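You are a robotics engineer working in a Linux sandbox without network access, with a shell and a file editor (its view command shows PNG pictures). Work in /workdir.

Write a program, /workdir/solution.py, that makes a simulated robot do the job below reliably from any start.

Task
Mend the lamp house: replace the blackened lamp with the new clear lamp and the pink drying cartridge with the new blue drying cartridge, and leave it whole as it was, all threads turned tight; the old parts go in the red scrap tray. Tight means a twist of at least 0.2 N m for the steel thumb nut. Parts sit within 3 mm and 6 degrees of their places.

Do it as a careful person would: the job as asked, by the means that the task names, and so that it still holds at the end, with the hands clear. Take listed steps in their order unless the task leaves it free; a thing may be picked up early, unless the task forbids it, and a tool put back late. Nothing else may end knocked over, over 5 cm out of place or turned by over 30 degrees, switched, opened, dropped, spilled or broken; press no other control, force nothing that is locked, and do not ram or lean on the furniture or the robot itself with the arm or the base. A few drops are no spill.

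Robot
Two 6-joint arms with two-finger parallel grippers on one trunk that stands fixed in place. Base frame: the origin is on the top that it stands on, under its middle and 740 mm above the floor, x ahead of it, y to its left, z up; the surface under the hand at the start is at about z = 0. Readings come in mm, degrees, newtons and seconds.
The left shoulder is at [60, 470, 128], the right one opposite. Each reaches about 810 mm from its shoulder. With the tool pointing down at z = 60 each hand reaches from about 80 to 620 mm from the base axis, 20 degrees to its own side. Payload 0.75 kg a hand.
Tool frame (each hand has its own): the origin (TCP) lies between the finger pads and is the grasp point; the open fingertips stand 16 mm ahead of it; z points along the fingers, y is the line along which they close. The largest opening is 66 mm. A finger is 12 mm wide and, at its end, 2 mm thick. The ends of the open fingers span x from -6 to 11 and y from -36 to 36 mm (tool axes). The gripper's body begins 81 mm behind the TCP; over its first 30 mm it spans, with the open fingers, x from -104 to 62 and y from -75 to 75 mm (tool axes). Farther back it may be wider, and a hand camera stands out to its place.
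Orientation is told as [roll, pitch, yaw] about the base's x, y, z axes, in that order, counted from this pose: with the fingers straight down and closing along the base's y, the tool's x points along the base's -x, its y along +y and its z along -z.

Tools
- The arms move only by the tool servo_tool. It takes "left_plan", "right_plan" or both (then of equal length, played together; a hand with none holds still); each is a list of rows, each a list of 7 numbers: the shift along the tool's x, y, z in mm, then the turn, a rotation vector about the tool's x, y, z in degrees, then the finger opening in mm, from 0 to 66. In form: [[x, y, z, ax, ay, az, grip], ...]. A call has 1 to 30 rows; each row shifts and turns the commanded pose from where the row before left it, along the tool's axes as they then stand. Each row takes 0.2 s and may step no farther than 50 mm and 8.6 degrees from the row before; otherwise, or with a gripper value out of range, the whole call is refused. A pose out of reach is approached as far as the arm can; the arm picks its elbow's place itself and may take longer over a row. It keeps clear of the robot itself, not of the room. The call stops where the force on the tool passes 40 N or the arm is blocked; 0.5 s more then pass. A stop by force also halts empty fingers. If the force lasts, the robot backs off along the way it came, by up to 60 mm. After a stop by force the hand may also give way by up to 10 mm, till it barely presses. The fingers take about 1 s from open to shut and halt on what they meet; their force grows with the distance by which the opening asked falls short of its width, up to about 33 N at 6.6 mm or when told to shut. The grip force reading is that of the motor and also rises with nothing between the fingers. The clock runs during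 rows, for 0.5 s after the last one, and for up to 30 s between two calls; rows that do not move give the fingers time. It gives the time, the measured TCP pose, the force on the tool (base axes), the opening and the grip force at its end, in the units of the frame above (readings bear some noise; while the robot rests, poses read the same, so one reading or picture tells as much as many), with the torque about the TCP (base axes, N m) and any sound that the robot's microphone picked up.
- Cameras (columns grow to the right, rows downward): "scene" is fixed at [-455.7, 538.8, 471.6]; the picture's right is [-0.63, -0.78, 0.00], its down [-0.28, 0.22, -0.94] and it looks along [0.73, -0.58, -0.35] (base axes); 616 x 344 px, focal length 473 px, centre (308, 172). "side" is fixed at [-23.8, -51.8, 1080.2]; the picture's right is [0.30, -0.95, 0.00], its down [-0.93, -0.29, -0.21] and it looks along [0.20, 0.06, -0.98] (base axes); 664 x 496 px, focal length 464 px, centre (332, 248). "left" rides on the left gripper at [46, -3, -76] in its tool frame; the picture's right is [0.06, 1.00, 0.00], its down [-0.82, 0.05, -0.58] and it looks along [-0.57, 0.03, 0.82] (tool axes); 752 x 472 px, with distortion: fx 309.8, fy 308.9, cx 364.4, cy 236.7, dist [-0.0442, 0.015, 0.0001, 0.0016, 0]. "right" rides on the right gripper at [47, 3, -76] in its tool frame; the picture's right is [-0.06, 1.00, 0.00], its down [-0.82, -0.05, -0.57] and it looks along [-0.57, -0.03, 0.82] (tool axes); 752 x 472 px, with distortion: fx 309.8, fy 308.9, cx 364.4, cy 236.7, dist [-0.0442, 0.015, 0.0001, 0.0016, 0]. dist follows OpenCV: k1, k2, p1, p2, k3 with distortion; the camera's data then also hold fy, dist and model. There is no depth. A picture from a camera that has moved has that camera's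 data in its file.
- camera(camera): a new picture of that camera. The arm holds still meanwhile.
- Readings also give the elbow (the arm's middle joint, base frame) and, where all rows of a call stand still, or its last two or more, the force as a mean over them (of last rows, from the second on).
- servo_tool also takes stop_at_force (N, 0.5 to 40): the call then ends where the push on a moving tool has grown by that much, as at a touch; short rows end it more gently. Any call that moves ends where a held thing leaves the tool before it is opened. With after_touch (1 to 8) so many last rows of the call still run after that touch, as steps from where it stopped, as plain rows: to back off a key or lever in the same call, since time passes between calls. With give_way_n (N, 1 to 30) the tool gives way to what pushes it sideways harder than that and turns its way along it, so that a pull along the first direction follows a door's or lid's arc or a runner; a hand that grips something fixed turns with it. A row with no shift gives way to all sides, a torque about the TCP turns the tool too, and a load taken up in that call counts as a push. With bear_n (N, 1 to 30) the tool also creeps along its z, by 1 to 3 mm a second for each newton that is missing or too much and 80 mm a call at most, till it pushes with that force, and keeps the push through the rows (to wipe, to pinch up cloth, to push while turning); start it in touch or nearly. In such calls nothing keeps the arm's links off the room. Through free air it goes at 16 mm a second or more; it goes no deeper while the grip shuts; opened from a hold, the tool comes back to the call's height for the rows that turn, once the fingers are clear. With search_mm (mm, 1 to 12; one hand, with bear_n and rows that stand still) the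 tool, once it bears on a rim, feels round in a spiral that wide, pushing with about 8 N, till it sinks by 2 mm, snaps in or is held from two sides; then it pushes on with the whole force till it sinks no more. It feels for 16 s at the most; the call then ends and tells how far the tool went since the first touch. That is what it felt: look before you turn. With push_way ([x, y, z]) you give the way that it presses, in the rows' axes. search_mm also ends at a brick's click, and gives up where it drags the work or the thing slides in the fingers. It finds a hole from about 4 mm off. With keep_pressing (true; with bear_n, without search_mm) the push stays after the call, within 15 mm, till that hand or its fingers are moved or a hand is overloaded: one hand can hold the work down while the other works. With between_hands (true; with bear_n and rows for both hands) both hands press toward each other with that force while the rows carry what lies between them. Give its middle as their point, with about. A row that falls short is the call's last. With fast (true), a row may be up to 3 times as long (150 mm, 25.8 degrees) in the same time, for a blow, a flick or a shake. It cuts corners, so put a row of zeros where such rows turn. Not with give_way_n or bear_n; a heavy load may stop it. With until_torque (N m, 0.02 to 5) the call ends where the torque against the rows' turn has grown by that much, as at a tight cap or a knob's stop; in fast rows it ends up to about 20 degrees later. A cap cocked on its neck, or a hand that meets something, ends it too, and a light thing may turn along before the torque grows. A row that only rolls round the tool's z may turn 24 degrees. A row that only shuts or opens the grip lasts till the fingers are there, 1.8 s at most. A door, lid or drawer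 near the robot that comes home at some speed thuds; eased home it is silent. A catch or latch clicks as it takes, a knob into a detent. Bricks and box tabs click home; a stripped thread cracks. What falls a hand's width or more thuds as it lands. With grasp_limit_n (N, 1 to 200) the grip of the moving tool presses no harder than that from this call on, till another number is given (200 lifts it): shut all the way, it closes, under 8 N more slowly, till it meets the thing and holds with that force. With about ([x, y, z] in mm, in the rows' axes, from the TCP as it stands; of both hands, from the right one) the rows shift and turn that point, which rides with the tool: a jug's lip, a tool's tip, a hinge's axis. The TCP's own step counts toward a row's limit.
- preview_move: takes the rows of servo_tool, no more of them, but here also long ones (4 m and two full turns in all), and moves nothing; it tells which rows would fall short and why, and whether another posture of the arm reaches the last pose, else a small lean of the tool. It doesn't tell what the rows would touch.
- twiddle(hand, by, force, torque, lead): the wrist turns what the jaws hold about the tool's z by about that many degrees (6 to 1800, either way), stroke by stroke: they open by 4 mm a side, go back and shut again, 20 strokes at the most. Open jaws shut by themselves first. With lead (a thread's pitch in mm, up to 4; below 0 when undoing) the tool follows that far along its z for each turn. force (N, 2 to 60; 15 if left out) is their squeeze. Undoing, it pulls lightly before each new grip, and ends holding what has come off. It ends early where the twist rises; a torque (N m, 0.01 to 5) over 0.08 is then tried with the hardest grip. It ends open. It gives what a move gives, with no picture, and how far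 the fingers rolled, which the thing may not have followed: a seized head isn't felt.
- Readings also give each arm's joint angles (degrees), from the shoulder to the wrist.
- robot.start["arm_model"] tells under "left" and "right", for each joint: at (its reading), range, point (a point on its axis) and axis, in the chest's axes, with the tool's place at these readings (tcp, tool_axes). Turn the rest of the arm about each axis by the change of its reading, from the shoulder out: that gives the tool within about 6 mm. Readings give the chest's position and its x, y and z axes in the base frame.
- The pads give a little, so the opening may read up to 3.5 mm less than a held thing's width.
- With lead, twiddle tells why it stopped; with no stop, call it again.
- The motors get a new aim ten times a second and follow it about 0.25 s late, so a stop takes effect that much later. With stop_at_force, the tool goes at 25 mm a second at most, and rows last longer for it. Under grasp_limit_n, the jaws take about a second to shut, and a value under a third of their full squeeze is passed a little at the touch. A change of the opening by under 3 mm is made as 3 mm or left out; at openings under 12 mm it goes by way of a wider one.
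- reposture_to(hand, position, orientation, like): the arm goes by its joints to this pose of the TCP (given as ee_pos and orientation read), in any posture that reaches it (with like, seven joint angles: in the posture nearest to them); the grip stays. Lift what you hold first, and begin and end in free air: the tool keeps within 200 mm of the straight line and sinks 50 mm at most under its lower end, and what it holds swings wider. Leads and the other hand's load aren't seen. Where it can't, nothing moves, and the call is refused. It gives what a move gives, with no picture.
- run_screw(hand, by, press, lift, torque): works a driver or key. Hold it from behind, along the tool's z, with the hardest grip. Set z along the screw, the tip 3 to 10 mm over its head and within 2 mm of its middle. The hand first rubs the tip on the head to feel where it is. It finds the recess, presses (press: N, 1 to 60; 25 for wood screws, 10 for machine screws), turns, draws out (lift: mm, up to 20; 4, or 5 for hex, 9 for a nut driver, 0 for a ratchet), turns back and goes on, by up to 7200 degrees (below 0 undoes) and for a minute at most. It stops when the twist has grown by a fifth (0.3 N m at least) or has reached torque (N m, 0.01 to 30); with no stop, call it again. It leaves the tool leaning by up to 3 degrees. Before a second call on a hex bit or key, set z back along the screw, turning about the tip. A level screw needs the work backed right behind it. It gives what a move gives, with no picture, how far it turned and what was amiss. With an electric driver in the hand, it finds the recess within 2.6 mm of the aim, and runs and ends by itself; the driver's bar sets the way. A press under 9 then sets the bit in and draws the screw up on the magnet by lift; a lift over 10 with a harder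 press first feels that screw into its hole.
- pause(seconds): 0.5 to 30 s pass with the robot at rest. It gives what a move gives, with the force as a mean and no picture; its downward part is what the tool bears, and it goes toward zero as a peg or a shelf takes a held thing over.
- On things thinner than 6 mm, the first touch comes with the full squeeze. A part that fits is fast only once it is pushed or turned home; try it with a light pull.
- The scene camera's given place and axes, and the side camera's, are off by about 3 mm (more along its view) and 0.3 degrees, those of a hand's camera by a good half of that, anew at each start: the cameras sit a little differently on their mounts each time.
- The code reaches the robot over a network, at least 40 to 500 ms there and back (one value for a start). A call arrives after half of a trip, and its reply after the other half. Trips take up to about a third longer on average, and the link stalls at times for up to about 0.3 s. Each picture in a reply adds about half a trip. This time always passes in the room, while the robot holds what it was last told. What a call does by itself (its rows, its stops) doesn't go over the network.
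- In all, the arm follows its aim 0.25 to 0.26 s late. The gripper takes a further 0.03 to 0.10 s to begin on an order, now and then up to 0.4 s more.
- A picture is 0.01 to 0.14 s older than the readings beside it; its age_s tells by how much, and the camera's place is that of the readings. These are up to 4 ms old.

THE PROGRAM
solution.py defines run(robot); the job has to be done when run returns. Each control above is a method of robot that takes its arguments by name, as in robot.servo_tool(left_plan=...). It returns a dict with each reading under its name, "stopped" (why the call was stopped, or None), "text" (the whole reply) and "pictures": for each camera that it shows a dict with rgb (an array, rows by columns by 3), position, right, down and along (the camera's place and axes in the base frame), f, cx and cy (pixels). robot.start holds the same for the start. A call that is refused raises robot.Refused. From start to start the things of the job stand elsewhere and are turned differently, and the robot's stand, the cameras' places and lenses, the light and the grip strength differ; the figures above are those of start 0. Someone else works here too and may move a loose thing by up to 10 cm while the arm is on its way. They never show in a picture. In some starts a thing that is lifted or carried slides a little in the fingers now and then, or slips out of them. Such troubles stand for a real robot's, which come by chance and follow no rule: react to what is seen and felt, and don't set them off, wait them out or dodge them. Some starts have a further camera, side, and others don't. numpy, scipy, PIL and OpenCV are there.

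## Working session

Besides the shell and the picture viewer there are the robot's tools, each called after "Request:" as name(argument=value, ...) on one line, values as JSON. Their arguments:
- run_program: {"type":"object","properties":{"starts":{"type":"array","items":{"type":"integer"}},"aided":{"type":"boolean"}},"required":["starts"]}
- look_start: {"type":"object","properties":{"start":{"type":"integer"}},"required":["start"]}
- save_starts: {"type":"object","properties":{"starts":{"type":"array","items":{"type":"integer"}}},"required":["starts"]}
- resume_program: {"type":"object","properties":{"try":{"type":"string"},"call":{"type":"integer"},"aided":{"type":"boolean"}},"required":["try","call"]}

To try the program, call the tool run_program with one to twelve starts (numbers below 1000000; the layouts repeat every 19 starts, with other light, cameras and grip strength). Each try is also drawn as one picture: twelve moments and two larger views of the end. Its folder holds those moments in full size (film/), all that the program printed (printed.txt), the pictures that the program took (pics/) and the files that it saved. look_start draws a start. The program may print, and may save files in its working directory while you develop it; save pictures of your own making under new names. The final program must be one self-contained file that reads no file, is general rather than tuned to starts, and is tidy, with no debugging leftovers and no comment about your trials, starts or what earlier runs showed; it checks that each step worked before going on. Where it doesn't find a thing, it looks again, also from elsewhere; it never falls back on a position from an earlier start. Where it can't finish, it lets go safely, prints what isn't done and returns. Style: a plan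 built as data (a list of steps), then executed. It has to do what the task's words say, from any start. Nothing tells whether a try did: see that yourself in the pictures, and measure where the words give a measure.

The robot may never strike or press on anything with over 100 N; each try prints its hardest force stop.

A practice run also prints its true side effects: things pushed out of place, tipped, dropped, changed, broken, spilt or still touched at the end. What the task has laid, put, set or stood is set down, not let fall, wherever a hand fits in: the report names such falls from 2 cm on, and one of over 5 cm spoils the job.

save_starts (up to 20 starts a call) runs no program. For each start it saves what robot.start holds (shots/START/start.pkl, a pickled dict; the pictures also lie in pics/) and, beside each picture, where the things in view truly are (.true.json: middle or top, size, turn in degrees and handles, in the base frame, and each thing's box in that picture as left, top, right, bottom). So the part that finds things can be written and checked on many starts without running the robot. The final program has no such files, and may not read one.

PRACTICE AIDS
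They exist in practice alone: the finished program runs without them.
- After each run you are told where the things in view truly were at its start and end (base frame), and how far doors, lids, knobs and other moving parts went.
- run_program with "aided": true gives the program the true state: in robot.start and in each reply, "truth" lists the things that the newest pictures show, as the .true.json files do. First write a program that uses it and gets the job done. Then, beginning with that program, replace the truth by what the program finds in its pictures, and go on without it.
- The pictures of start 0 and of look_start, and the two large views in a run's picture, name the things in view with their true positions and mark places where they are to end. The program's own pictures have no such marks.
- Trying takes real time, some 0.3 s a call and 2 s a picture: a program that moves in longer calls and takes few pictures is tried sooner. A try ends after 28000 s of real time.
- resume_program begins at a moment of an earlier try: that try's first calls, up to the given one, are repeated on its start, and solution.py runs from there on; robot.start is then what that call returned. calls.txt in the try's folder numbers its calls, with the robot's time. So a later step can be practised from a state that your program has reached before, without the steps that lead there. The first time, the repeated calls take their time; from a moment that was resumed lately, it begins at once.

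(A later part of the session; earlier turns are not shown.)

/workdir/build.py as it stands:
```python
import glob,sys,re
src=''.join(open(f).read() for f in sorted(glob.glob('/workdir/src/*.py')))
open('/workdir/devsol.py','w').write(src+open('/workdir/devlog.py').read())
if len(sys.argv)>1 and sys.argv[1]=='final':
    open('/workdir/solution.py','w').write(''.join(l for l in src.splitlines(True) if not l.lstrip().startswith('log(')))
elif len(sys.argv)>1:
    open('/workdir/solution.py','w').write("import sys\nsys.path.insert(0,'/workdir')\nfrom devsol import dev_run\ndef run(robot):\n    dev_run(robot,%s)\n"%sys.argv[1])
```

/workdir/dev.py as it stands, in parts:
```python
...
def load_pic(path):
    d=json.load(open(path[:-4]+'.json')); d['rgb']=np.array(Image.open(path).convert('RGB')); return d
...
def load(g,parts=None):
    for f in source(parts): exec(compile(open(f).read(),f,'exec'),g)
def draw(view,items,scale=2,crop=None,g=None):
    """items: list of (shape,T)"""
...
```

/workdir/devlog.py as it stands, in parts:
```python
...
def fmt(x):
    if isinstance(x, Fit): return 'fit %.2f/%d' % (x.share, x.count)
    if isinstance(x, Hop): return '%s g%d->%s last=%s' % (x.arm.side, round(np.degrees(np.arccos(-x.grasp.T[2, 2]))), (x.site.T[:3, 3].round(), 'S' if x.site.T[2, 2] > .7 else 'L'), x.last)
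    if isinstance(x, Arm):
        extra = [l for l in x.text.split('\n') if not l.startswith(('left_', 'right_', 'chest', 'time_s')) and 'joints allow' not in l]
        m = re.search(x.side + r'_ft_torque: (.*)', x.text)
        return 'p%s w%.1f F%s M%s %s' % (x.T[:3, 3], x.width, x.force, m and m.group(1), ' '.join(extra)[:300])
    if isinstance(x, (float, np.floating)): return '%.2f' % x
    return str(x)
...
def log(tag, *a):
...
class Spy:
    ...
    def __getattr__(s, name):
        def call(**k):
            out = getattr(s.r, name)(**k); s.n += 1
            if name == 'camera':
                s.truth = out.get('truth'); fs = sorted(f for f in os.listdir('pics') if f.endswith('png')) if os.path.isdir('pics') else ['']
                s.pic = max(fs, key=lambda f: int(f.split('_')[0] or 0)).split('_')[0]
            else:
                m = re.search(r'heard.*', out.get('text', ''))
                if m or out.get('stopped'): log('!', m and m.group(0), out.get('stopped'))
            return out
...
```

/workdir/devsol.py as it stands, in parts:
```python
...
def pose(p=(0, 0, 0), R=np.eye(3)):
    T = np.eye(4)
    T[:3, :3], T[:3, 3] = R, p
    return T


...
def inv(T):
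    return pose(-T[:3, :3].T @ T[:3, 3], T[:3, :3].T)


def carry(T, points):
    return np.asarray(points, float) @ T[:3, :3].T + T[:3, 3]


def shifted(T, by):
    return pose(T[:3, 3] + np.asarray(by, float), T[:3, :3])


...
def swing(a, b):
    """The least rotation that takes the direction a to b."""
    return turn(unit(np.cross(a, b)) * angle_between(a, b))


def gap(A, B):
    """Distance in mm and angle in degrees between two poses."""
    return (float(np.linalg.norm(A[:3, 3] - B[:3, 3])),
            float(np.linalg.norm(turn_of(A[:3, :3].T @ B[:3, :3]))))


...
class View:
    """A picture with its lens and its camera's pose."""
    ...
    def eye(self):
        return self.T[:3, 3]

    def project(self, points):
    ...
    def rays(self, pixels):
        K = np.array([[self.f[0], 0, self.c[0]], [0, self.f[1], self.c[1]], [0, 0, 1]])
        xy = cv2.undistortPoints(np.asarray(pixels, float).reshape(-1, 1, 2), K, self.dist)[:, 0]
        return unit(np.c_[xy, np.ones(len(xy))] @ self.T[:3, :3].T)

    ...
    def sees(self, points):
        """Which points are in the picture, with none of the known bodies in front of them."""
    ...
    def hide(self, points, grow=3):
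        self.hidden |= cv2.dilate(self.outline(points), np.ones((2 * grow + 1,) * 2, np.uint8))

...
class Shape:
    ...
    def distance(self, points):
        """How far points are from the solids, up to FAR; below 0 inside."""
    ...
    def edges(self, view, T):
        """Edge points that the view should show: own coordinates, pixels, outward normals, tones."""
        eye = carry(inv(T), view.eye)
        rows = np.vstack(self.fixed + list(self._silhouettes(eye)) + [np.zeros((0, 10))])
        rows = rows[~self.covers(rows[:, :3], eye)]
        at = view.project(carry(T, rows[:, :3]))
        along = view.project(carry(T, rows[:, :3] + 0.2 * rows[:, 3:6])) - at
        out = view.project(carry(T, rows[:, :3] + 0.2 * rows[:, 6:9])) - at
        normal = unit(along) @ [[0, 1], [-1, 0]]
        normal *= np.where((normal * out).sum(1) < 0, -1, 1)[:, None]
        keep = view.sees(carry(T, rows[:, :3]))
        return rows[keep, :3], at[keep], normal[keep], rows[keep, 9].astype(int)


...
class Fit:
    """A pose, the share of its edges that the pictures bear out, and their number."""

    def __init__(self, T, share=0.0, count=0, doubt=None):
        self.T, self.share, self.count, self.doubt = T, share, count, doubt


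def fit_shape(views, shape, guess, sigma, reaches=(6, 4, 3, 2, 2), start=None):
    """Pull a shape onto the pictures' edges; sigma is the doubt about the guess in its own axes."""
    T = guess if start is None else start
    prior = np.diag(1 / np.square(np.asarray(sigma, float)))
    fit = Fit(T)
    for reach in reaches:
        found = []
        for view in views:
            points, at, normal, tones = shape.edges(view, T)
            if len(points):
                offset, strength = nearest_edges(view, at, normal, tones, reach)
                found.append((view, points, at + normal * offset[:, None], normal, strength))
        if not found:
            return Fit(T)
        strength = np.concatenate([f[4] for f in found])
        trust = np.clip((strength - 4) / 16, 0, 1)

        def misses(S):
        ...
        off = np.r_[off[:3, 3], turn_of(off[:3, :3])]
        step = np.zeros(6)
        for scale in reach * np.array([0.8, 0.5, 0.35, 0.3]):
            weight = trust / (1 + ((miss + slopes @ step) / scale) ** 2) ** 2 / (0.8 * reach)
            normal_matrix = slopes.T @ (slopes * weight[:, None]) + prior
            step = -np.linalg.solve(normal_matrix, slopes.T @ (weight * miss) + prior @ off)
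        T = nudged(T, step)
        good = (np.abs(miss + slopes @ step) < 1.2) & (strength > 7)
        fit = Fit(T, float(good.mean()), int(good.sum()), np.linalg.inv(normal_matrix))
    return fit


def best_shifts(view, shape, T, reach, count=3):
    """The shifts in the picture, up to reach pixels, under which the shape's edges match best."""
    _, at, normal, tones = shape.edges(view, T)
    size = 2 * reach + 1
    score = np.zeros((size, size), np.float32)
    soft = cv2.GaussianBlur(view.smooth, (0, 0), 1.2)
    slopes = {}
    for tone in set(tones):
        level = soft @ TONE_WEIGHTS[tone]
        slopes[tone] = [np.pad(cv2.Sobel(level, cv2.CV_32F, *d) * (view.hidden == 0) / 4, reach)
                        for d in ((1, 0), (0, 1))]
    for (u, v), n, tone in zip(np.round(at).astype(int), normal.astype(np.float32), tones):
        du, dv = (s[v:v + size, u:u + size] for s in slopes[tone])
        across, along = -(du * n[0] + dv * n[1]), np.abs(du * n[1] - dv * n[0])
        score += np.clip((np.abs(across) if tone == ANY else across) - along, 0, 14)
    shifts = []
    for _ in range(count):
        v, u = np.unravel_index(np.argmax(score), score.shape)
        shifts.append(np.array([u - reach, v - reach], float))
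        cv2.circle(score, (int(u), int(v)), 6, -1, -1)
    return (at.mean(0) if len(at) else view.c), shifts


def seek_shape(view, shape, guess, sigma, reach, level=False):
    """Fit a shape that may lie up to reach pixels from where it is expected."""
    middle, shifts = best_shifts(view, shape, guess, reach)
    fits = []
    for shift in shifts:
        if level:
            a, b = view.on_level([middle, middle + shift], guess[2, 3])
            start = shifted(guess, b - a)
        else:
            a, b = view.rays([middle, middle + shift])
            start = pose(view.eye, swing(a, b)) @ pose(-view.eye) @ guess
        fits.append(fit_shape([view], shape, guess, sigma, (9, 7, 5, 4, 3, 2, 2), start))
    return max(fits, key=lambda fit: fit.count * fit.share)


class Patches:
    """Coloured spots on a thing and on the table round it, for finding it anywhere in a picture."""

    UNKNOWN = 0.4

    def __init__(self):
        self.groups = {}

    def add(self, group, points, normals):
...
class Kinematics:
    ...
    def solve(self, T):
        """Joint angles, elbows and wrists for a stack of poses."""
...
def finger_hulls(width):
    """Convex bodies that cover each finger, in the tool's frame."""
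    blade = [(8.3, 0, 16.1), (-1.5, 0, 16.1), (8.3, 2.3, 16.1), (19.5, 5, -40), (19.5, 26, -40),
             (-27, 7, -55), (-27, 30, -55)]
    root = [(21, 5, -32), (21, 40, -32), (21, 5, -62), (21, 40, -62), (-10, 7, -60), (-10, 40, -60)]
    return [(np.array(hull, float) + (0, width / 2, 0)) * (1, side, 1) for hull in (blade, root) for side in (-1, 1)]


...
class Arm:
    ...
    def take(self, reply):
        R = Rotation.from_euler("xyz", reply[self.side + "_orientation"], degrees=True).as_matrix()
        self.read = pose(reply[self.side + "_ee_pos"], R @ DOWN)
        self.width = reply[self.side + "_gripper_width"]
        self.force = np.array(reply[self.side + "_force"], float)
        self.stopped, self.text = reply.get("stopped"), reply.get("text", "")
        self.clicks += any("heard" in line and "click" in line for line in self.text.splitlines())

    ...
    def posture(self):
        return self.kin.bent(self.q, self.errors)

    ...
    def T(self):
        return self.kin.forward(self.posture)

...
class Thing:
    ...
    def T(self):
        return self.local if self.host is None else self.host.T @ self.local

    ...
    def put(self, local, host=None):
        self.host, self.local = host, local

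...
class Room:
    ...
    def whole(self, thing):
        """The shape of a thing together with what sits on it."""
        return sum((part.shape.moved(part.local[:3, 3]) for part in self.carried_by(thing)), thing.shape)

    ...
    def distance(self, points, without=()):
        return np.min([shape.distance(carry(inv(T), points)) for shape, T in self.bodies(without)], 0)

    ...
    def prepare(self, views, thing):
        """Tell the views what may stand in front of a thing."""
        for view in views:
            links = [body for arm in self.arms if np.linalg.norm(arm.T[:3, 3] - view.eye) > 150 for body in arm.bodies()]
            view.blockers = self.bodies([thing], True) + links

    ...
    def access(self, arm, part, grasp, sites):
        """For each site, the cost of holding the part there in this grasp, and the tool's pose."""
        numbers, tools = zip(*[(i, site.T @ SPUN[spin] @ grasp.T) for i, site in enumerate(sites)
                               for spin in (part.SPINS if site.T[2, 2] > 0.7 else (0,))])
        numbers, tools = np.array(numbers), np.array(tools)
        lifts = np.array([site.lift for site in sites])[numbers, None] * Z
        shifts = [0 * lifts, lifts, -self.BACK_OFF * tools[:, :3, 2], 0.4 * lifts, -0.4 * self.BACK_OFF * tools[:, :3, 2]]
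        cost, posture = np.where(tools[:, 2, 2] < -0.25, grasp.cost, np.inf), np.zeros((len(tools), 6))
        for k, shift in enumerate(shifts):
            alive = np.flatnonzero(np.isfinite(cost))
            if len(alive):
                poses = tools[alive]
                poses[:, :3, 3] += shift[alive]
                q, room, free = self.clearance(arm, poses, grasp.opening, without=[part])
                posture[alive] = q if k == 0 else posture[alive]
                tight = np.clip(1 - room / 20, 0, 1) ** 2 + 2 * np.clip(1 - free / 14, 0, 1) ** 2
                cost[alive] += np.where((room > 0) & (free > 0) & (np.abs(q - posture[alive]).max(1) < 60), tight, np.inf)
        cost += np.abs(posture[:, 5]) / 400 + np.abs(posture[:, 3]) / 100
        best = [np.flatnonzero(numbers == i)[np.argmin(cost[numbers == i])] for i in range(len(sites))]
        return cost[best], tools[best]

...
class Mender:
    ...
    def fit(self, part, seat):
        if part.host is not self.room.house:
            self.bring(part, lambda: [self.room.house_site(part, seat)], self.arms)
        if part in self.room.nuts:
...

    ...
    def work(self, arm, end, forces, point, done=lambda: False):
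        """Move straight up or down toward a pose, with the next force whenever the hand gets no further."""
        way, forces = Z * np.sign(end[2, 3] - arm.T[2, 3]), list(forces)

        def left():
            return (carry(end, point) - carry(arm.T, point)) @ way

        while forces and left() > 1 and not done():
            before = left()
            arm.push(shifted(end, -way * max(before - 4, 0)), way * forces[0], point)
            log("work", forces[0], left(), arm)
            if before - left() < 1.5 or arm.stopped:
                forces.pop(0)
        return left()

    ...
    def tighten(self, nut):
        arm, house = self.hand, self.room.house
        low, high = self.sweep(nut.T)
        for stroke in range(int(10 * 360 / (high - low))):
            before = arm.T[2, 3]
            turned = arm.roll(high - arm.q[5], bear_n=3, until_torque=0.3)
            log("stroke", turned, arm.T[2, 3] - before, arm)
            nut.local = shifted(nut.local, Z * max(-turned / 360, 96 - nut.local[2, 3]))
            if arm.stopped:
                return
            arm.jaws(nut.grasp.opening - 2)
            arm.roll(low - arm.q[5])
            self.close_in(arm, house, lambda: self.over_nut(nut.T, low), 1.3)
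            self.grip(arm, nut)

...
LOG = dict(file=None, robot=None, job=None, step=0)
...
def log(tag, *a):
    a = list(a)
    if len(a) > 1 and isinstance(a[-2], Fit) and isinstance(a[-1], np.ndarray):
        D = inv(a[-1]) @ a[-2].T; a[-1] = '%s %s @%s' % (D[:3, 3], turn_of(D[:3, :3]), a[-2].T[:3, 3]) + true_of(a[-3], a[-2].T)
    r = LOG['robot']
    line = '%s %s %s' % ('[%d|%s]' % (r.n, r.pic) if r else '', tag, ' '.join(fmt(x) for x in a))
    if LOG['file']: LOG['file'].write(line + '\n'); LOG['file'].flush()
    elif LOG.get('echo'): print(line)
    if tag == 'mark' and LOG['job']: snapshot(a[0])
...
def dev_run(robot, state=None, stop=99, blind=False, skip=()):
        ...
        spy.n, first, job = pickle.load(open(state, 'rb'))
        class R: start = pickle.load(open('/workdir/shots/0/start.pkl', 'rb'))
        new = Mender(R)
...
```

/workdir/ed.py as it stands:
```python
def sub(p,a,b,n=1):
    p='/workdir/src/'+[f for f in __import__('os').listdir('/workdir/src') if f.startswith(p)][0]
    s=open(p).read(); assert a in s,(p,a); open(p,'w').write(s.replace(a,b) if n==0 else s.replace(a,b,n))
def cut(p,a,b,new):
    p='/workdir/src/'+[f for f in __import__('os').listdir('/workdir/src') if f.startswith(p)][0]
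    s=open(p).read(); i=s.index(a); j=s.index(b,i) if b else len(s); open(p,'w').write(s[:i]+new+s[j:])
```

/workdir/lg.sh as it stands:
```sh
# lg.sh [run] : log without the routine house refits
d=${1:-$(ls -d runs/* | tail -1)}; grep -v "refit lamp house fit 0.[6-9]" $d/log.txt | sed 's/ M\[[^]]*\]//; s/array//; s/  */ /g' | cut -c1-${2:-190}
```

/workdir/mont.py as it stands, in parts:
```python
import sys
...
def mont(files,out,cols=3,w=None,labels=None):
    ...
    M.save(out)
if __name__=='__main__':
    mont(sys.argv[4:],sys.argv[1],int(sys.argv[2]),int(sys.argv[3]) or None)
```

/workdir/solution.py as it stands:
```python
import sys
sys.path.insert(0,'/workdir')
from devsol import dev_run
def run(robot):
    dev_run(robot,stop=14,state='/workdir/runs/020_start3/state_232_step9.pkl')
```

```bash
cd /workdir && bash lg.sh
```

```text
[232|] STEP 9 put the blackened lamp in the tray cpu 0 wall 0
[234|272] plan blackened lamp right g55->(([ 24., -295., 18.]), 'L') last=True 3.88
[244|282] miss [-0.5 0.6 1.4]
[245|282] grip blackened lamp 26.50
[246|282] work 5 14.89 p[172.7 81.4 72.3] w26.5 F[ -0.6 4.5 -12.6] 
[247|282] work 9 14.79 p[172.7 81.4 72.4] w26.5 F[ 0.1 3.3 -17.3] 
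[248|282] ! heard: pop None
[248|282] work 12 -14.71 p[173.1 88.4 101.7] w26.5 F[ 1.8 2.3 -3.7] heard: pop
[249|282] pulled 24.18 p[171.8 79.9 96.4] w26.5 F[ 0.3 0. -5. ] 
[251|290] in hand blackened lamp fit 0.79/165 [ 1.5 0.3 -0.7] [-0. -2. -0.] @[170.6 82.4 113. ] T:err[ 0.1 -5.4 1. ] tilt 2.6/4
[253|292] in hand blackened lamp fit 0.64/133 [ 0.1 -0.1 0. ] [ 0. -0.3 -0. ] @[ 26.2 -291.2 68. ] T:err[-3.5 -4.2 -0.6] tilt 89.2/91
[253|292] refit tray fit 0.93/114 [-1.2 -2. -0.4] [-0.2 -0.2 -0.2] @[ 26.8 -243.9 -0.4]
[255|292] set down blackened lamp 0.09 p[ 26.1 -254.7 22.1] w26.4 F[0.3 2.6 5.1] 
[258|292] STEP 10 fit the clear lamp cpu 2 wall 43
[260|300] plan clear lamp right g90->(([ 62., -90., 14.]), 'L') last=False 11.39
[262|302] refit clear lamp fit 0.64/187 [ 0.6 -7.2 -5.4] [-6.3 -0.5 0. ] @[ 180.2 -113.1 15.1] T:err[-2.1 -5.1 0.8] tilt 90.5/92
[265|305] refit clear lamp fit 0.69/196 [ 0.3 -0. 0.2] [ 0. -0.3 -0. ] @[ 180.1 -112.9 14.8] T:err[-2.2 -4.8 0.6] tilt 90.3/92
[269|309] refit clear lamp fit 0.70/198 [ 0.4 -0.1 -0. ] [-0. -0.1 -0. ] @[ 180. -112.9 14.9] T:err[-2.3 -4.9 0.9] tilt 90.1/92
[269|309] miss [-0.9 0. 0.9]
[270|309] grip clear lamp 26.30
[272|312] in hand clear lamp fit 0.80/199 [2.1 0.1 0.1] [-0.1 -0.9 0. ] @[ 179.2 -116.6 56.5] T:err[-2. -5.6 0.6] tilt 91.8/93
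[274|315] in hand clear lamp fit 0.64/159 [-0.1 0. -0. ] [0. 0. 0.] @[ 65.1 -88.5 58.6] T:err[-1.9 -4.7 0.8] tilt 89.7/91
[276|315] set down clear lamp 0.70 p[100.6 -89. 18.9] w26.3 F[0.8 1. 6.8] 
[280|321] refit clear lamp fit 0.68/196 [-0.7 -0.9 0.6] [-0.2 0.2 -0. ] @[ 63.5 -88.2 13.8] T:err[-1.5 -4.3 -0.1] tilt 89.8/92
[282|323] plan clear lamp right g55->(([172., 85., 32.]), 'S') last=True 3.27
[284|325] refit clear lamp fit 0.72/246 [-0.1 -0.3 -0.8] [-0.5 0.1 0. ] @[ 62.7 -87.9 14.4] T:err[-2.3 -4.2 0.4] tilt 89.9/92
[286|327] refit clear lamp fit 0.73/252 [-0.1 0.2 0. ] [ 0. -0.1 -0. ] @[ 62.7 -88.2 14.4] T:err[-2.3 -4.4 0.4] tilt 90.1/92
[288|329] refit clear lamp fit 0.77/272 [0.8 0.3 0.4] [-0. -0.9 -0. ] @[ 63.1 -88.4 15.3] T:err[-1.9 -4.7 0.9] tilt 90.9/92
[288|329] miss [ 0.5 -0.4 0.3]
[289|329] grip clear lamp 26.30
[291|332] in hand clear lamp fit 0.83/264 [1.3 0.1 0.2] [ 0. -1.1 0. ] @[ 61.6 -89. 57.1] T:err[-2.5 -4.6 -0.1] tilt 92.4/92
[293|334] in hand clear lamp fit 0.80/252 [ 0.1 0.1 -0. ] [ 0.1 0.3 -0. ] @[170.5 83.3 121.1] T:err[ 0.2 -5.7 1.1] tilt 0.6/1
[295|336] in hand clear lamp fit 0.65/203 [0.3 0. 0. ] [ 0. 0. -0.] @[172.5 83.4 64.4] T:err[ 0.3 -5.8 0.4] tilt 0.6/1
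[301|343] refit lamp house fit 0.59/68 [-5. -0.4 1.2] [ 0.5 -0.1 -0.1] @[177.1 72.8 1.2]
[301|343] miss [-2.6 3.7 0.2]
[305|347] refit lamp house fit 0.36/48 [-5.3 0.2 1.2] [-0.1 -0. 0.1] @[175.1 77.7 1.2]
[305|347] miss [0.3 0.2 0.8]
[305|347] mark mount
[306|347] work 3 14.12 p[170.7 88.5 82.9] w26.3 F[1.1 0.5 6. ] 
[307|347] work 3 14.09 p[170.6 88.9 82.9] w26.3 F[ 0.7 -0.2 7.4] 
[308|347] work 7 14.01 p[171. 89.1 82.8] w26.3 F[-0.9 -0.2 10.5] 
[309|347] ! None stopped in row 8 (right hand): it sank and bears again, or is held from two sides; the commanded pose is now the measured one
[309|347] searched p[173.1 81.8 73.7] w26.3 F[-0.2 0.6 0.5] the right tool went since the first touch: [2.2, -7.2, -9.2] stopped in row 8 (right hand): it sank and bears again, or is held fr
[310|347] ! None stopped in row 2 (right hand): the force on the tool changed by as much as was asked; the commanded pose now lies on the row's line, as far along as the tool got
[311|347] work 3 4.27 p[173.1 82.1 73.1] w26.3 F[ 0. -3. 8.9] 
[312|347] work 7 3.92 p[173.3 82.3 72.7] w26.3 F[-1.5 -4.3 13.8] 
[326|369] miss [-0.1 -0.8 1.1]
[327|369] work 4 13.18 p[170.1 84.9 108.5] w0.0 F[-0.1 -1.1 2.2] 
[328|369] work 4 9.06 p[170.2 84.9 104.4] w0.0 F[ 0.2 -1.1 5.5] 
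[329|369] work 4 8.95 p[170.5 84. 104.3] w0.0 F[ 1. -2.5 11.8] 
[330|369] work 12 8.75 p[170.1 84.1 104.1] w0.0 F[-1.5 3.2 18.9] 
[331|369] ! heard: snap None
[331|369] work 20 8.05 p[170.3 85.1 103.4] w0.0 F[-2.4 9.5 26.9] heard: snap
[332|369] work 27 8.05 p[170.3 85.1 103.4] w0.0 F[-1.4 5.6 37.3] 
[333|369] ! None stopped in row 2 (left hand): the force on the tool passed its limit at 43 N (the readings are from after the stop); the commanded pose is now the measured one
[333|369] work 33 8.26 p[172.5 86. 103.5] w0.0 F[ 0. 2.7 -1.9] stops so far: 1, the hardest at 43 N stopped in row 2 (left hand): the force on the tool passed its limit at 43 N (the readings
[335|369] pressed 0.26 0
[343|387] miss [-0.8 1.3 1.5]
[346|390] miss [ 0.6 -3.1 -0.6]
[350|394] miss [-0.1 0.5 0.6]
[351|394] work 4 11.65 p[169.9 85.9 107.2] w0.0 F[ 0.8 -4.2 1.4] stops so far: 1, the hardest at 43 N
[352|394] work 4 7.83 p[169.8 86.2 103.3] w0.0 F[-0.6 0.4 11.5] stops so far: 1, the hardest at 43 N
[353|394] work 4 7.83 p[169.9 86.2 103.4] w0.1 F[-1. 3.3 17.8] stops so far: 1, the hardest at 43 N
[354|394] work 12 7.82 p[169.9 86.3 103.4] w0.0 F[ 0.4 1.9 29.3] stops so far: 1, the hardest at 43 N
[355|394] work 20 7.82 p[170.1 86.3 103.4] w0.0 F[-2.4 9.6 35.8] stops so far: 1, the hardest at 43 N
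[356|394] ! None stopped in row 4 (left hand): the force on the tool passed its limit at 40 N (the readings are from after the stop); the commanded pose is now the measured one
[356|394] work 27 7.92 p[169.8 86.4 103.5] w0.0 F[ 0.4 3.4 -0.8] stops so far: 2, the hardest at 43 N stopped in row 4 (left hand): the force on the tool passed its limit at 40 N (the readin
[357|394] ! None stopped in row 12 (left hand): the force on the tool passed its limit at 43 N (the readings are from after the stop); the commanded pose is now the measured one
[357|394] work 33 7.92 p[169.9 86.3 103.5] w0.0 F[-1. 2.1 -0.9] stops so far: 3, the hardest at 43 N stopped in row 12 (left hand): the force on the tool passed its limit at 43 N (the readin
[359|394] pressed -0.08 0
[365|410] miss [0.3 0.1 0.4]
[366|410] work 4 11.69 p[170.4 85. 107.1] w0.0 F[-0.5 -1.1 2.9] stops so far: 3, the hardest at 43 N
[367|410] work 4 7.97 p[170.7 84.8 103.4] w0.0 F[ 0.5 -2.2 11.8] stops so far: 3, the hardest at 43 N
[368|410] work 4 7.97 p[170.7 84.8 103.4] w0.0 F[-1.1 3.6 15.5] stops so far: 3, the hardest at 43 N
[369|410] work 12 7.96 p[170.7 84.8 103.4] w0.0 F[ 0.1 2.2 27.7] stops so far: 3, the hardest at 43 N
[370|410] work 20 7.96 p[170.8 84.8 103.4] w0.0 F[-1.1 5.1 34.6] stops so far: 3, the hardest at 43 N
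[371|410] ! None stopped in row 4 (left hand): the force on the tool passed its limit at 42 N (the readings are from after the stop); the commanded pose is now the measured one
[371|410] work 27 7.96 p[170.6 84.9 103.4] w0.0 F[-0.2 3.4 -1.1] stops so far: 4, the hardest at 43 N stopped in row 4 (left hand): the force on the tool passed its limit at 42 N (the readin
[372|410] ! None stopped in row 13 (left hand): the force on the tool passed its limit at 44 N (the readings are from after the stop); the commanded pose is now the measured one
[372|410] work 33 7.96 p[170.6 84.8 103.4] w0.0 F[-0.3 2.5 -0.2] stops so far: 5, the hardest at 44 N stopped in row 13 (left hand): the force on the tool passed its limit at 44 N (the readi
[374|410] pressed -0.04 0
[381|427] miss [-0.9 0.9 1.5]
[382|427] work 4 8.53 p[170.1 87.8 103.8] w0.0 F[ 2.4 -7.6 0.1] stops so far: 5, the hardest at 44 N
[383|427] work 4 8.30 p[170.2 87.4 103.6] w0.0 F[-0.2 2.3 12.7] stops so far: 5, the hardest at 44 N
[384|427] work 12 8.28 p[170.3 87.5 103.6] w0.0 F[ 0.5 -0.8 22.7] stops so far: 5, the hardest at 44 N
[385|427] work 20 8.29 p[170.3 87.6 103.6] w0.0 F[-0.6 4.8 29.8] stops so far: 5, the hardest at 44 N
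[386|427] work 27 8.29 p[170.3 87.5 103.6] w0.0 F[-2.1 5. 38.3] stops so far: 5, the hardest at 44 N
[387|427] ! None stopped in row 2 (left hand): the force on the tool passed its limit at 42 N (the readings are from after the stop); the commanded pose is now the measured one
[387|427] work 33 8.39 p[170.1 87.5 103.7] w0.0 F[-0.1 2.8 -0.3] stops so far: 6, the hardest at 44 N stopped in row 2 (left hand): the force on the tool passed its limit at 42 N (the readin
[389|427] pressed 0.39 0
[394|440] miss [ 0.4 -0.9 1.1]
[395|440] work 4 11.66 p[170.2 84.8 106.7] w0.0 F[ 0.1 -0.6 2. ] stops so far: 6, the hardest at 44 N
[396|440] work 4 8.25 p[170.3 84.5 103.3] w0.0 F[-0.1 -1.2 13. ] stops so far: 6, the hardest at 44 N
[397|440] work 4 8.14 p[170.3 84.6 103.2] w0.0 F[-1.2 2.1 14.7] stops so far: 6, the hardest at 44 N
[398|440] work 12 8.13 p[170.4 84.6 103.2] w0.0 F[-1.7 7. 20. ] stops so far: 6, the hardest at 44 N
[399|440] work 20 8.13 p[170.4 84.6 103.2] w0.0 F[-1.6 4.3 31.2] stops so far: 6, the hardest at 44 N
[400|440] ! None stopped in row 5 (left hand): the force on the tool passed its limit at 41 N (the readings are from after the stop); the commanded pose is now the measured one
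[400|440] work 27 8.23 p[170.2 84.8 103.3] w0.0 F[-1. 2.6 -0.9] stops so far: 7, the hardest at 44 N stopped in row 5 (left hand): the force on the tool passed its limit at 41 N (the reading
[401|440] ! None stopped in row 13 (left hand): the force on the tool passed its limit at 41 N (the readings are from after the stop); the commanded pose is now the measured one
[401|440] work 33 8.23 p[170. 84.9 103.3] w0.0 F[ 0.1 3.1 -2.1] stops so far: 8, the hardest at 44 N stopped in row 13 (left hand): the force on the tool passed its limit at 41 N (the readin
[403|440] pressed 0.23 0
[408|455] miss [-0.7 -0.5 0.5]
[409|455] work 4 10.83 p[169.6 87. 106.2] w0.0 F[-1.1 4. -0.7] stops so far: 8, the hardest at 44 N
[410|455] work 4 7.90 p[170.1 85.9 103.3] w0.0 F[-1. 1.5 11.6] stops so far: 8, the hardest at 44 N
[411|455] work 4 7.80 p[170.1 85.8 103.2] w0.0 F[-1.3 3.6 12.9] stops so far: 8, the hardest at 44 N
[412|455] work 12 7.80 p[170.2 85.9 103.2] w0.1 F[-1.5 3. 26.3] stops so far: 8, the hardest at 44 N
[413|455] work 20 7.80 p[170.2 85.9 103.2] w0.0 F[-1.7 6.8 35.4] stops so far: 8, the hardest at 44 N
[414|455] ! None stopped in row 4 (left hand): the force on the tool passed its limit at 43 N (the readings are from after the stop); the commanded pose is now the measured one
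[414|455] work 27 7.90 p[170. 86. 103.3] w0.0 F[-0.7 2.3 -1.1] stops so far: 9, the hardest at 44 N stopped in row 4 (left hand): the force on the tool passed its limit at 43 N (the readings
[415|455] ! None stopped in row 12 (left hand): the force on the tool passed its limit at 44 N (the readings are from after the stop); the commanded pose is now the measured one
[415|455] work 33 7.90 p[170.1 85.8 103.3] w0.0 F[-0.1 2.7 0.3] stops so far: 10, the hardest at 44 N stopped in row 12 (left hand): the force on the tool passed its limit at 44 N (the readi
[417|455] pressed -0.10 0
```

```bash
cd /workdir && python3 - <<'E'
from ed import *
sub('c','''self.clicks += any("heard" in line and "click" in line for line in self.text.splitlines())''','''self.clicks += any("heard" in line and ("click" in line or "snap" in line) for line in self.text.splitlines())''')
s=open('devlog.py').read()
s=s.replace('''    a = list(a)
''','''    a = list(a)
    if tag in ('refit', 'in hand', 'in hand again') and LOG['job'] and LOG['file']:
        j = LOG['job']
        with open('fits.pkl', 'ab') as f: pickle.dump(dict(pic=LOG['robot'].pic, tag=tag, name=a[0], fit=a[1].T, guess=a[2], arms={m.side: (m.read, m.errors, m.mount, m.width) for m in j.arms},
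            things=[(t.local, t.host.side if isinstance(t.host, Arm) else t.host and 'house', t.floor) for t in j.room.things]), f)
''',1)
open('devlog.py','w').write(s)
E
cat > ov.py <<'E'
"""ov.py run pic[:k] ... -> v/a.png overlays (yellow guess, red fit); also importable: case(run,pic)"""
from devsol import *
import dev, glob, sys
from mont import mont
def records(run):
    out=[]
    with open(run+'/fits.pkl','rb') as f:
        try:
            while True: out.append(pickle.load(f))
        except EOFError: return out
class R: start = pickle.load(open('/workdir/shots/0/start.pkl', 'rb'))
def restore(run,rec):
    job=Mender(R); arms={a.side:a for a in job.arms}
    st=sorted(glob.glob(run+'/state_*.pkl'))
    if st:
        old=pickle.load(open(st[0],'rb'))[2]
        for a,b in zip(job.arms,old.arms): a.kin=b.kin
    for side,(read,err,mount,w) in rec['arms'].items():
        a=arms[side]; a.read,a.errors,a.mount,a.width=read,err,mount,w
    for t,(local,host,floor) in zip(job.room.things,rec['things']):
        t.put(local, job.room.house if host=='house' else arms.get(host)); t.floor=floor
    f=[g for g in glob.glob('%s/pics/%s_*.png'%(run,rec['pic']))][0]; arm=arms[f.split('_')[-1][:-4]]
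    view=View(dev.load_pic(f)); view.T=arm.T@arm.mount
    for hull in finger_hulls(arm.width): view.hide(carry(arm.T,hull),3)
    thing=min([t for t in job.room.things if t.name==rec['name'] and t.known],key=lambda t:gap(t.T,rec['guess'])[0])
    return job,arm,view,thing
if __name__=='__main__':
    run=glob.glob('runs/%s*'%sys.argv[1])[0]; recs=records(run); ims=[]; labels=[]
    for p in sys.argv[2:]:
        p,_,k=p.partition(':'); rec=[r for r in recs if int(r['pic'])==int(p)][int(k or -1)]
        job,arm,view,thing=restore(run,rec)
        if rec['tag']=='refit': job.room.prepare([view],thing)
        sh=job.room.whole(thing)
        ims.append(dev.draw(view,[(sh,rec['fit']),(sh,rec['guess'])][:int(os.environ.get('N',1))],scale=float(os.environ.get('S',1)))); labels.append(p+' '+rec['name'])
    mont(ims,'v/a.png',min(len(ims),2),labels=labels)
E
python3 build.py; python3 mont.py v/a.png 2 752 runs/033_start3/pics/{334,336,343,347}_right.png
```

```text
(no output)
```

View /workdir/v/a.png

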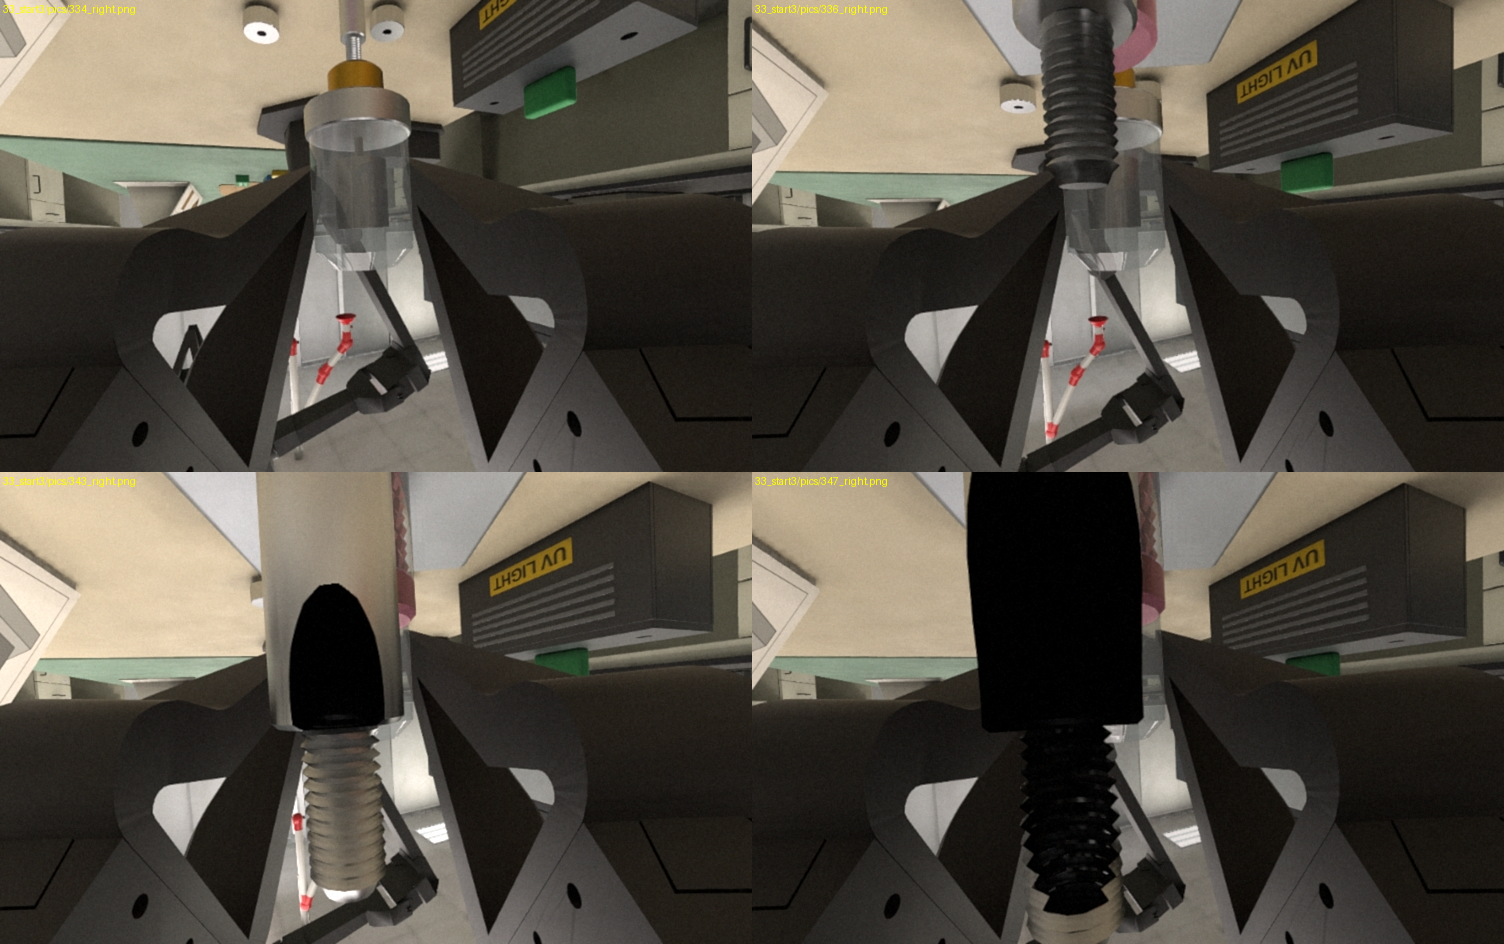

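```bash
cd /workdir && python3 - <<'E'
from ed import *
sub('b','''        keep = view.sees(carry(T, rows[:, :3]))
''','''        keep = view.sees(carry(T, rows[:, :3])) & (np.linalg.norm(rows[:, :3] - eye, axis=1) > 40)
''')
sub('b','''    """A pose, the share of its edges that the pictures bear out, and their number."""

    def __init__(self, T, share=0.0, count=0, doubt=None):
        self.T, self.share, self.count, self.doubt = T, share, count, doubt
''','''    """A pose, the share of its edges that the pictures bear out, their number, and how far it is from the guess."""

    def __init__(self, T, share=0.0, count=0, doubt=None, surprise=0.0):
        self.T, self.share, self.count, self.doubt, self.surprise = T, share, count, doubt, surprise
''')
sub('b','''int(good.sum()), np.linalg.inv(normal_matrix))''','''int(good.sum()), np.linalg.inv(normal_matrix), (off + step) @ prior @ (off + step))''')
sub('b','''    _, at, normal, tones = shape.edges(view, T)
    size = 2''','''    points, at, normal, tones = shape.edges(view, T)
    size = 2''')
sub('b','''    return (at.mean(0) if len(at) else view.c), shifts
''','''    return carry(T, points.mean(0) if len(points) else np.zeros(3)), shifts
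''')
cut('b','    middle, shifts = best_shifts(view, shape, guess, reach)','class Patches','''    middle, shifts = best_shifts(view, shape, guess, reach)
    at = view.project(middle)
    slopes = (view.project(middle + np.array([X, Y])) - at).T
    starts = [guess]
    for shift in shifts:
        if level:
            starts.append(shifted(guess, np.r_[np.linalg.solve(slopes.T @ slopes + 0.1 * np.eye(2), slopes.T @ shift), 0]))
        else:
            starts.append(pose(view.eye, swing(*view.rays([at, at + shift]))) @ pose(-view.eye) @ guess)
    fits = [fit_shape([view], shape, guess, sigma, (9, 7, 5, 4, 3, 2, 2), start) for start in starts]
    return max(fits, key=lambda fit: fit.count * fit.share / (1 + fit.surprise / 40))


''')
sub('e','''        cost += np.abs(posture[:, 5]) / 400 + np.abs(posture[:, 3]) / 100
''','''        lens, feet = (tools @ arm.mount)[:, :3, 3], np.array([site.T[:3, 3] for site in sites])[numbers] + 12 * Z
        alive = np.isfinite(cost)
        sight = lens[alive, None] + np.linspace(0.1, 0.65, 6)[:, None] * (feet - lens)[alive, None]
        cost[alive] += 3 * np.clip(1 - self.distance(sight, [part]).min(1) / 16, 0, 1)
        cost += np.abs(posture[:, 5]) / 400 + np.abs(posture[:, 3]) / 100
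''')
sub('g','''            if before - left() < 1.5 or arm.stopped:
                forces.pop(0)
''','''            if arm.stopped:
                break
            if before - left() < 1.5:
                forces.pop(0)
''')
s=open('devlog.py').read()
s=s.replace("if not l.startswith(('left_', 'right_', 'chest', 'time_s'))","if not l.startswith(('left_', 'right_', 'chest', 'time_s', 'stops so far', 'stopped in', 'heard'))")
s=s.replace("log('!', m and m.group(0), out.get('stopped'))","log('!', m and m.group(0) or '', (out.get('stopped') or '').split(';')[0][:110])")
open('devlog.py','w').write(s)
E
ls runs/033_start3/*.pkl; python3 build.py "stop=14,state='/workdir/runs/033_start3/state_258_step10.pkl'"
```

```text
runs/033_start3/state_232_step9.pkl
runs/033_start3/state_258_step10.pkl
runs/033_start3/state_305_mount.pkl
runs/033_start3/state_417_end.pkl
```

Request:
resume_program(try="runs/033_start3", call=258, aided=true)

```text
start 3: the program ran to its end; ended at 799 s after 199 calls; force stops 0; side effects: none; picture: runs/034_start3/film.png
truly, at the start (base frame, mm): lamp house base middle [175.0, 71.0, 52.0], turned -64.0 degrees; lamp hood middle [180.0, 73.0, 75.0], turned -64.0 degrees; blue drying cartridge middle [257.0, -110.0, 10.0], turned 161.0 degrees; clear lamp middle [175.0, -81.0, 14.0], turned 24.0 degrees; steel thumb nut middle [159.0, 117.0, 104.0], turned -64.0 degrees; steel thumb nut middle [201.0, 30.0, 104.0], turned -64.0 degrees; lamp scrap top [30.0, -240.0, 4.0], turned -90.0 degrees; leaflet middle [404.0, 73.0, 133.0], turned -89.0 degrees; spares holder middle [180.0, -240.0, 10.0], turned -90.0 degrees; red scrap tray middle [30.0, -240.0, 15.0], turned -90.0 degrees
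truly, at the end (base frame, mm): lamp house base middle [174.0, 73.0, 52.0], turned -65.0 degrees; lamp hood middle [178.0, 76.0, 75.0], turned -64.0 degrees; clear lamp middle [172.0, 90.0, 59.0], turned -55.0 degrees; steel thumb nut middle [179.0, 244.0, 9.0], turned -75.0 degrees; steel thumb nut middle [91.0, 213.0, 9.0], turned -127.0 degrees; blackened lamp middle [26.0, -263.0, 18.0], turned 170.0 degrees; pink drying cartridge middle [9.0, -215.0, 14.0], turned 149.0 degrees; lamp scrap top [30.0, -240.0, 4.0], turned -90.0 degrees; leaflet middle [404.0, 73.0, 133.0], turned -89.0 degrees; spares holder middle [180.0, -240.0, 10.0], turned -90.0 degrees; red scrap tray middle [30.0, -240.0, 15.0], turned -90.0 degrees
calls 457 wall 320 cpu 23
```

```bash
cd /workdir && bash lg.sh "" 150 | grep -v "refit clear\|miss" | head -120
```

```text
[258|] STEP 10 fit the clear lamp cpu 0 wall 0
[260|301] plan clear lamp right g90->(([ 62., -90., 14.]), 'L') last=False 11.96
[268|308] grip clear lamp 26.30
[270|311] in hand clear lamp fit 0.76/192 [ 1.3 0.2 -0.8] [ 0.1 -1. 0. ] @[ 179. -115.5 54.4] T:err[-2.4 -5.5 0.6] tilt 91.7/92
[272|313] in hand clear lamp fit 0.71/179 [-0. 0. -0.] [ 0.1 -0. 0. ] @[ 63.8 -89.1 60.6] T:err[-2.2 -4.1 0.7] tilt 89.7/90
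[275|313] set down clear lamp 0.54 p[100.6 -90.6 21.2] w26.3 F[-0.6 -5.5 4.6] 
[281|323] plan clear lamp right g38->(([172., 85., 32.]), 'S') last=True 3.90
[290|331] grip clear lamp 26.30
[292|334] in hand clear lamp fit 0.65/172 [ 0.5 -0.3 -0. ] [-0.3 -0.1 0. ] @[ 59.5 -92.3 57.3] T:err[-2.5 -4.5 0.3] tilt 91.9/92
[295|338] in hand clear lamp fit 0.51/116 [-6.9 0.1 -0.1] [ 0.5 4.1 -0. ] @[167.3 90.2 119.9] T:err[-0.3 -5.5 4.8] tilt 3.5/1
[298|341] in hand clear lamp fit 0.58/132 [-0.1 0.1 -0.5] [ 0.2 0.4 -0. ] @[171.5 86.9 59.8] T:err[-0.6 -5.5 4.8] tilt 0.9/3
[302|345] mark mount
[303|345] work 3 10.00 p[174.3 78.3 77.5] w26.3 F[0.9 2.5 3.5] 
[304|345] work 3 7.83 p[174.6 78.3 75.3] w26.3 F[-1.3 -3.1 8.8] 
[305|345] work 3 7.74 p[174.7 78.4 75.2] w26.3 F[-0.8 -6.9 10.9] 
[306|345] work 7 7.48 p[174.7 78.3 74.9] w26.3 F[ 0.8 -3.2 17.8] 
[317|360] work 4 10.19 p[168.5 87.5 104.6] w0.0 F[-0.2 0.5 2.5] 
[318|360] work 4 10.38 p[170.1 85. 104.8] w0.0 F[-0.1 1. 16.8] 
[319|360] ! heard: snap 
[319|360] work 12 9.08 p[168.5 87.4 103.5] w0.0 F[-1.7 6.1 24.2] 
[321|360] pressed 1.08 1
[321|360] STEP 11 put the pink cartridge in the tray cpu 10 wall 113
[323|367] plan pink cartridge right g55->(([ -3., -240., 13.]), 'L') last=True 6.99
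[334|377] grip pink cartridge 18.50
[335|377] work 5 14.62 p[190.1 44.5 69.4] w18.5 F[ 0.2 -2.7 -9.6] 
[336|377] work 9 13.54 p[189.9 44.4 70.4] w18.5 F[ 2.7 0.2 -11.7] 
[337|377] work 12 11.05 p[190.1 44.5 72.9] w18.5 F[ 2.2 -1.8 -12.7] 
[338|377] work 12 8.58 p[190.1 44.5 75.4] w18.5 F[ 0.9 -3.9 -14.3] 
[339|377] work 12 -17.18 p[193. 51.1 100.8] w18.5 F[ 0.2 0.4 -3.8] 
[340|377] pulled 25.23 p[192. 45.2 94.2] w18.5 F[ 1.6 3.8 -4.2] 
[342|387] in hand pink cartridge fit 0.59/68 [ 0.2 0.1 -0.3] [-0. -0.1 -0. ] @[189.4 50.4 112.4] T:err[-0.8 -5.1 0.4] tilt 1.2/2
[345|390] in hand pink cartridge fit 0.47/53 [ 0.1 -0. -0.5] [ 0. -0.6 -0. ] @[ -2.6 -237.7 65.7] T:err[-3.5 -4. -0.9] tilt 89.0/90
[345|390] in hand again pink cartridge fit 0.47/53 [ 0.1 -0. -0.5] [ 0. -0.6 -0. ] @[ -2.6 -237.7 65.7] T:err[-3.5 -4. -0.9] tilt 89.0/90
[345|390] refit tray fit 0.96/102 [ 0. 0.1 -0.3] [-0. -0.2 -0.1] @[ 26.7 -243.8 -0.3]
[347|390] set down pink cartridge 0.31 p[ 14.4 -207.6 21.2] w18.5 F[-0.2 1. 4.9] 
[350|390] STEP 12 fit the blue cartridge cpu 12 wall 165
[352|397] plan blue cartridge right g90->(([ 66., -90., 10.]), 'L') last=False 14.45
[354|399] refit blue cartridge fit 0.83/122 [ 0.5 2.5 -1.3] [-2. 0. 0.] @[ 231.3 -107.6 10.4] T:err[-3.1 -5.4 0.4] tilt 90.0/90
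[357|402] refit blue cartridge fit 0.85/120 [ 1.1 0.2 -0.2] [0. 0.1 0. ] @[ 231. -107.7 11. ] T:err[-3.4 -5.6 1.1] tilt 89.9/90
[359|404] refit blue cartridge fit 0.74/105 [1.4 0.2 0. ] [-0.3 0.2 0. ] @[ 230.9 -107.9 11.3] T:err[-3.4 -5.9 1.4] tilt 89.8/90
[360|404] grip blue cartridge 18.50
[362|407] in hand blue cartridge fit 0.62/73 [ 0.6 -0.1 0. ] [-0. 0.2 0. ] @[ 231. -109. 54.6] T:err[-3.4 -6. 1.8] tilt 89.4/90
[364|409] in hand blue cartridge fit 0.64/76 [0.2 0. 0.1] [-0.2 0.4 0. ] @[ 67.7 -88.8 53.3] T:err[-2.3 -3.8 0.7] tilt 89.2/90
[367|409] set down blue cartridge 1.69 p[ 91.2 -89.5 19.3] w18.5 F[ 0. 0.1 10.7] 
[371|416] refit blue cartridge fit 0.86/124 [-0.1 12.5 0.3] [0.2 0. 0. ] @[ 65.4 -102.1 9.8] T:err[-1.6 -3.9 -0.2] tilt 90.0/90
[373|418] plan blue cartridge right g38->(([187., 50., 31.]), 'S') last=True 4.87
[375|420] refit blue cartridge fit 0.75/87 [-1. -0.6 -4.2] [-0.5 0.2 0. ] @[ 61.2 -101.4 8.9] T:err[-5.8 -3.5 -1. ] tilt 89.8/90
[377|422] refit blue cartridge fit 0.81/73 [-0.2 0.6 1.1] [ 0.5 0.5 -0. ] @[ 62.3 -102.1 9.7] T:err[-4.7 -3.9 -0.1] tilt 89.5/90
[380|425] refit blue cartridge fit 0.77/51 [ 0.4 -0.8 0.5] [-1.2 0.1 -0. ] @[ 62.8 -101.3 10.3] T:err[-4.2 -3.6 0.3] tilt 89.9/90
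[381|425] grip blue cartridge 18.50
[383|428] in hand blue cartridge fit 0.93/53 [ 0.9 -0.2 0. ] [-0.1 -1.4 -0. ] @[ 61.5 -103.7 53.7] T:err[-4.6 -4.6 1.1] tilt 91.6/90
[386|431] in hand blue cartridge fit 0.72/41 [ 0.2 -0.1 0. ] [-0.1 -0.3 0. ] @[183.5 49.9 113.9] T:err[-0.5 -5.5 -1.1] tilt 1.4/1
[390|435] in hand blue cartridge fit 0.82/45 [-1. 0.1 -0. ] [ 0.1 1.2 -0. ] @[186.1 50.7 61.6] T:err[-0.7 -5.9 -0.4] tilt 1.5/2
[397|443] mark mount
[398|443] work 3 12.90 p[190.4 42.1 75.7] w18.5 F[ 0.8 -0.7 5.4] 
[399|443] work 3 9.73 p[190.8 42.4 72.5] w18.5 F[ 0.4 -1.1 7.4] 
[400|443] work 3 9.45 p[191.2 42.5 72.2] w18.5 F[ 0.4 -3.7 11.5] 
[401|443] work 8 5.07 p[191.1 42.5 67.8] w18.5 F[ 1.7 0.3 13.5] 
[402|443] work 8 1.53 p[191.1 42.5 64.3] w18.5 F[ 1.6 -2.9 16.1] 
[403|443] work 8 1.55 p[191.1 42.5 64.3] w18.5 F[ 1. -3.5 15.3] 
[404|443] work 13 1.44 p[191.1 42.6 64.2] w18.5 F[ 0.8 -2.4 20.9] 
[405|443] work 18 1.25 p[190.9 42.9 64. ] w18.5 F[ 0.2 -3.7 26.7] 
[412|458] refit lamp house fit 0.58/336 [-2.4 0.3 -0.2] [0.2 0.1 0.3] @[177.7 73.1 -0.2]
[418|465] refit lamp house fit 0.53/285 [-0.2 -0.1 0.1] [ 0.3 0.3 -0.2] @[177.5 73.2 0.1]
[419|465] work 4 11.10 p[183.2 52.4 97.7] w0.0 F[ 0.5 -0.7 2.3] 
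[420|465] work 4 7.79 p[183.2 52.3 94.4] w0.0 F[-0.5 1.1 11.6] 
[421|465] work 4 7.89 p[183.5 51.9 94.5] w0.0 F[-2.1 2.9 13.6] 
[422|465] work 12 7.90 p[183.5 51.9 94.5] w0.0 F[-2.1 7. 21.7] 
[423|465] work 20 7.70 p[183.5 52.4 94.3] w0.0 F[-2.4 8.4 27.7] 
[424|465] work 26 7.70 p[183.3 52.6 94.3] w0.0 F[-3.5 11. 34.8] 
[426|465] pressed -0.30 0
[426|465] STEP 13 put on the hood cpu 20 wall 274
[428|475] plan hood left g0->(([177., 73., 30.]), 'S') last=True 1.64
[430|477] refit hood fit 0.88/129 [-0.7 0.9 -0.3] [ 0.4 0.1 -0. ] @[ 0.8 149.4 -0.3] T:err[-0.5 -0.7 -0.3] tilt 0.4/0
[432|479] refit hood fit 0.89/121 [ 0. -0.4 -0.4] [ 0.4 0.1 -0. ] @[ 0.4 149.4 -0.4] T:err[-0.9 -0.7 -0.4] tilt 0.4/0
[434|481] refit hood fit 0.86/108 [ 0.1 -0. -0.7] [ 0.3 0.2 -0. ] @[ 0.4 149.3 -0.7] T:err[-0.9 -0.8 -0.7] tilt 0.4/0
[435|481] grip hood 9.40
[437|484] in hand hood fit 0.85/87 [1. 0.1 0.1] [-0.1 -0.4 -0.1] @[ -0.3 151.7 42.2] T:err[-0.7 -1.1 -0.9] tilt 1.1/1
[439|486] in hand hood fit 0.79/81 [-0. -0. 0.1] [-0. -0. 0.] @[244.4 104.5 117.4] T:err[-1. -2.2 0.4] tilt 0.8/1
[441|488] in hand hood fit 0.94/96 [ 0. 0. -0.] [ 0. -0.1 -0.1] @[176.3 76.1 118.6] T:err[-1. -1.7 -0.4] tilt 0.5/1
[446|488] mark mount
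[447|488] work 2 15.72 p[177.9 73. 130.1] w9.4 F[ 0.8 -2.3 4.6] 
[448|488] work 2 13.12 p[177.8 72.8 127.4] w9.4 F[-0.2 -3.1 2.3] 
[449|488] work 2 11.21 p[177.4 72.8 125.5] w9.4 F[ 0.5 -3.9 2.1] 
[450|488] work 2 9.21 p[177.7 72.9 123.5] w9.4 F[ 0.1 -2.5 2. ] 
[451|488] work 2 6.90 p[177.6 72.7 121.2] w9.4 F[-0.1 -1.6 3.7] 
[452|488] work 2 6.70 p[177.6 72.6 121. ] w9.4 F[ 0.2 -2.4 5. ] 
[453|488] work 4 5.60 p[177.8 72.7 119.9] w9.4 F[ 1.4 -4.3 11.9] 
```

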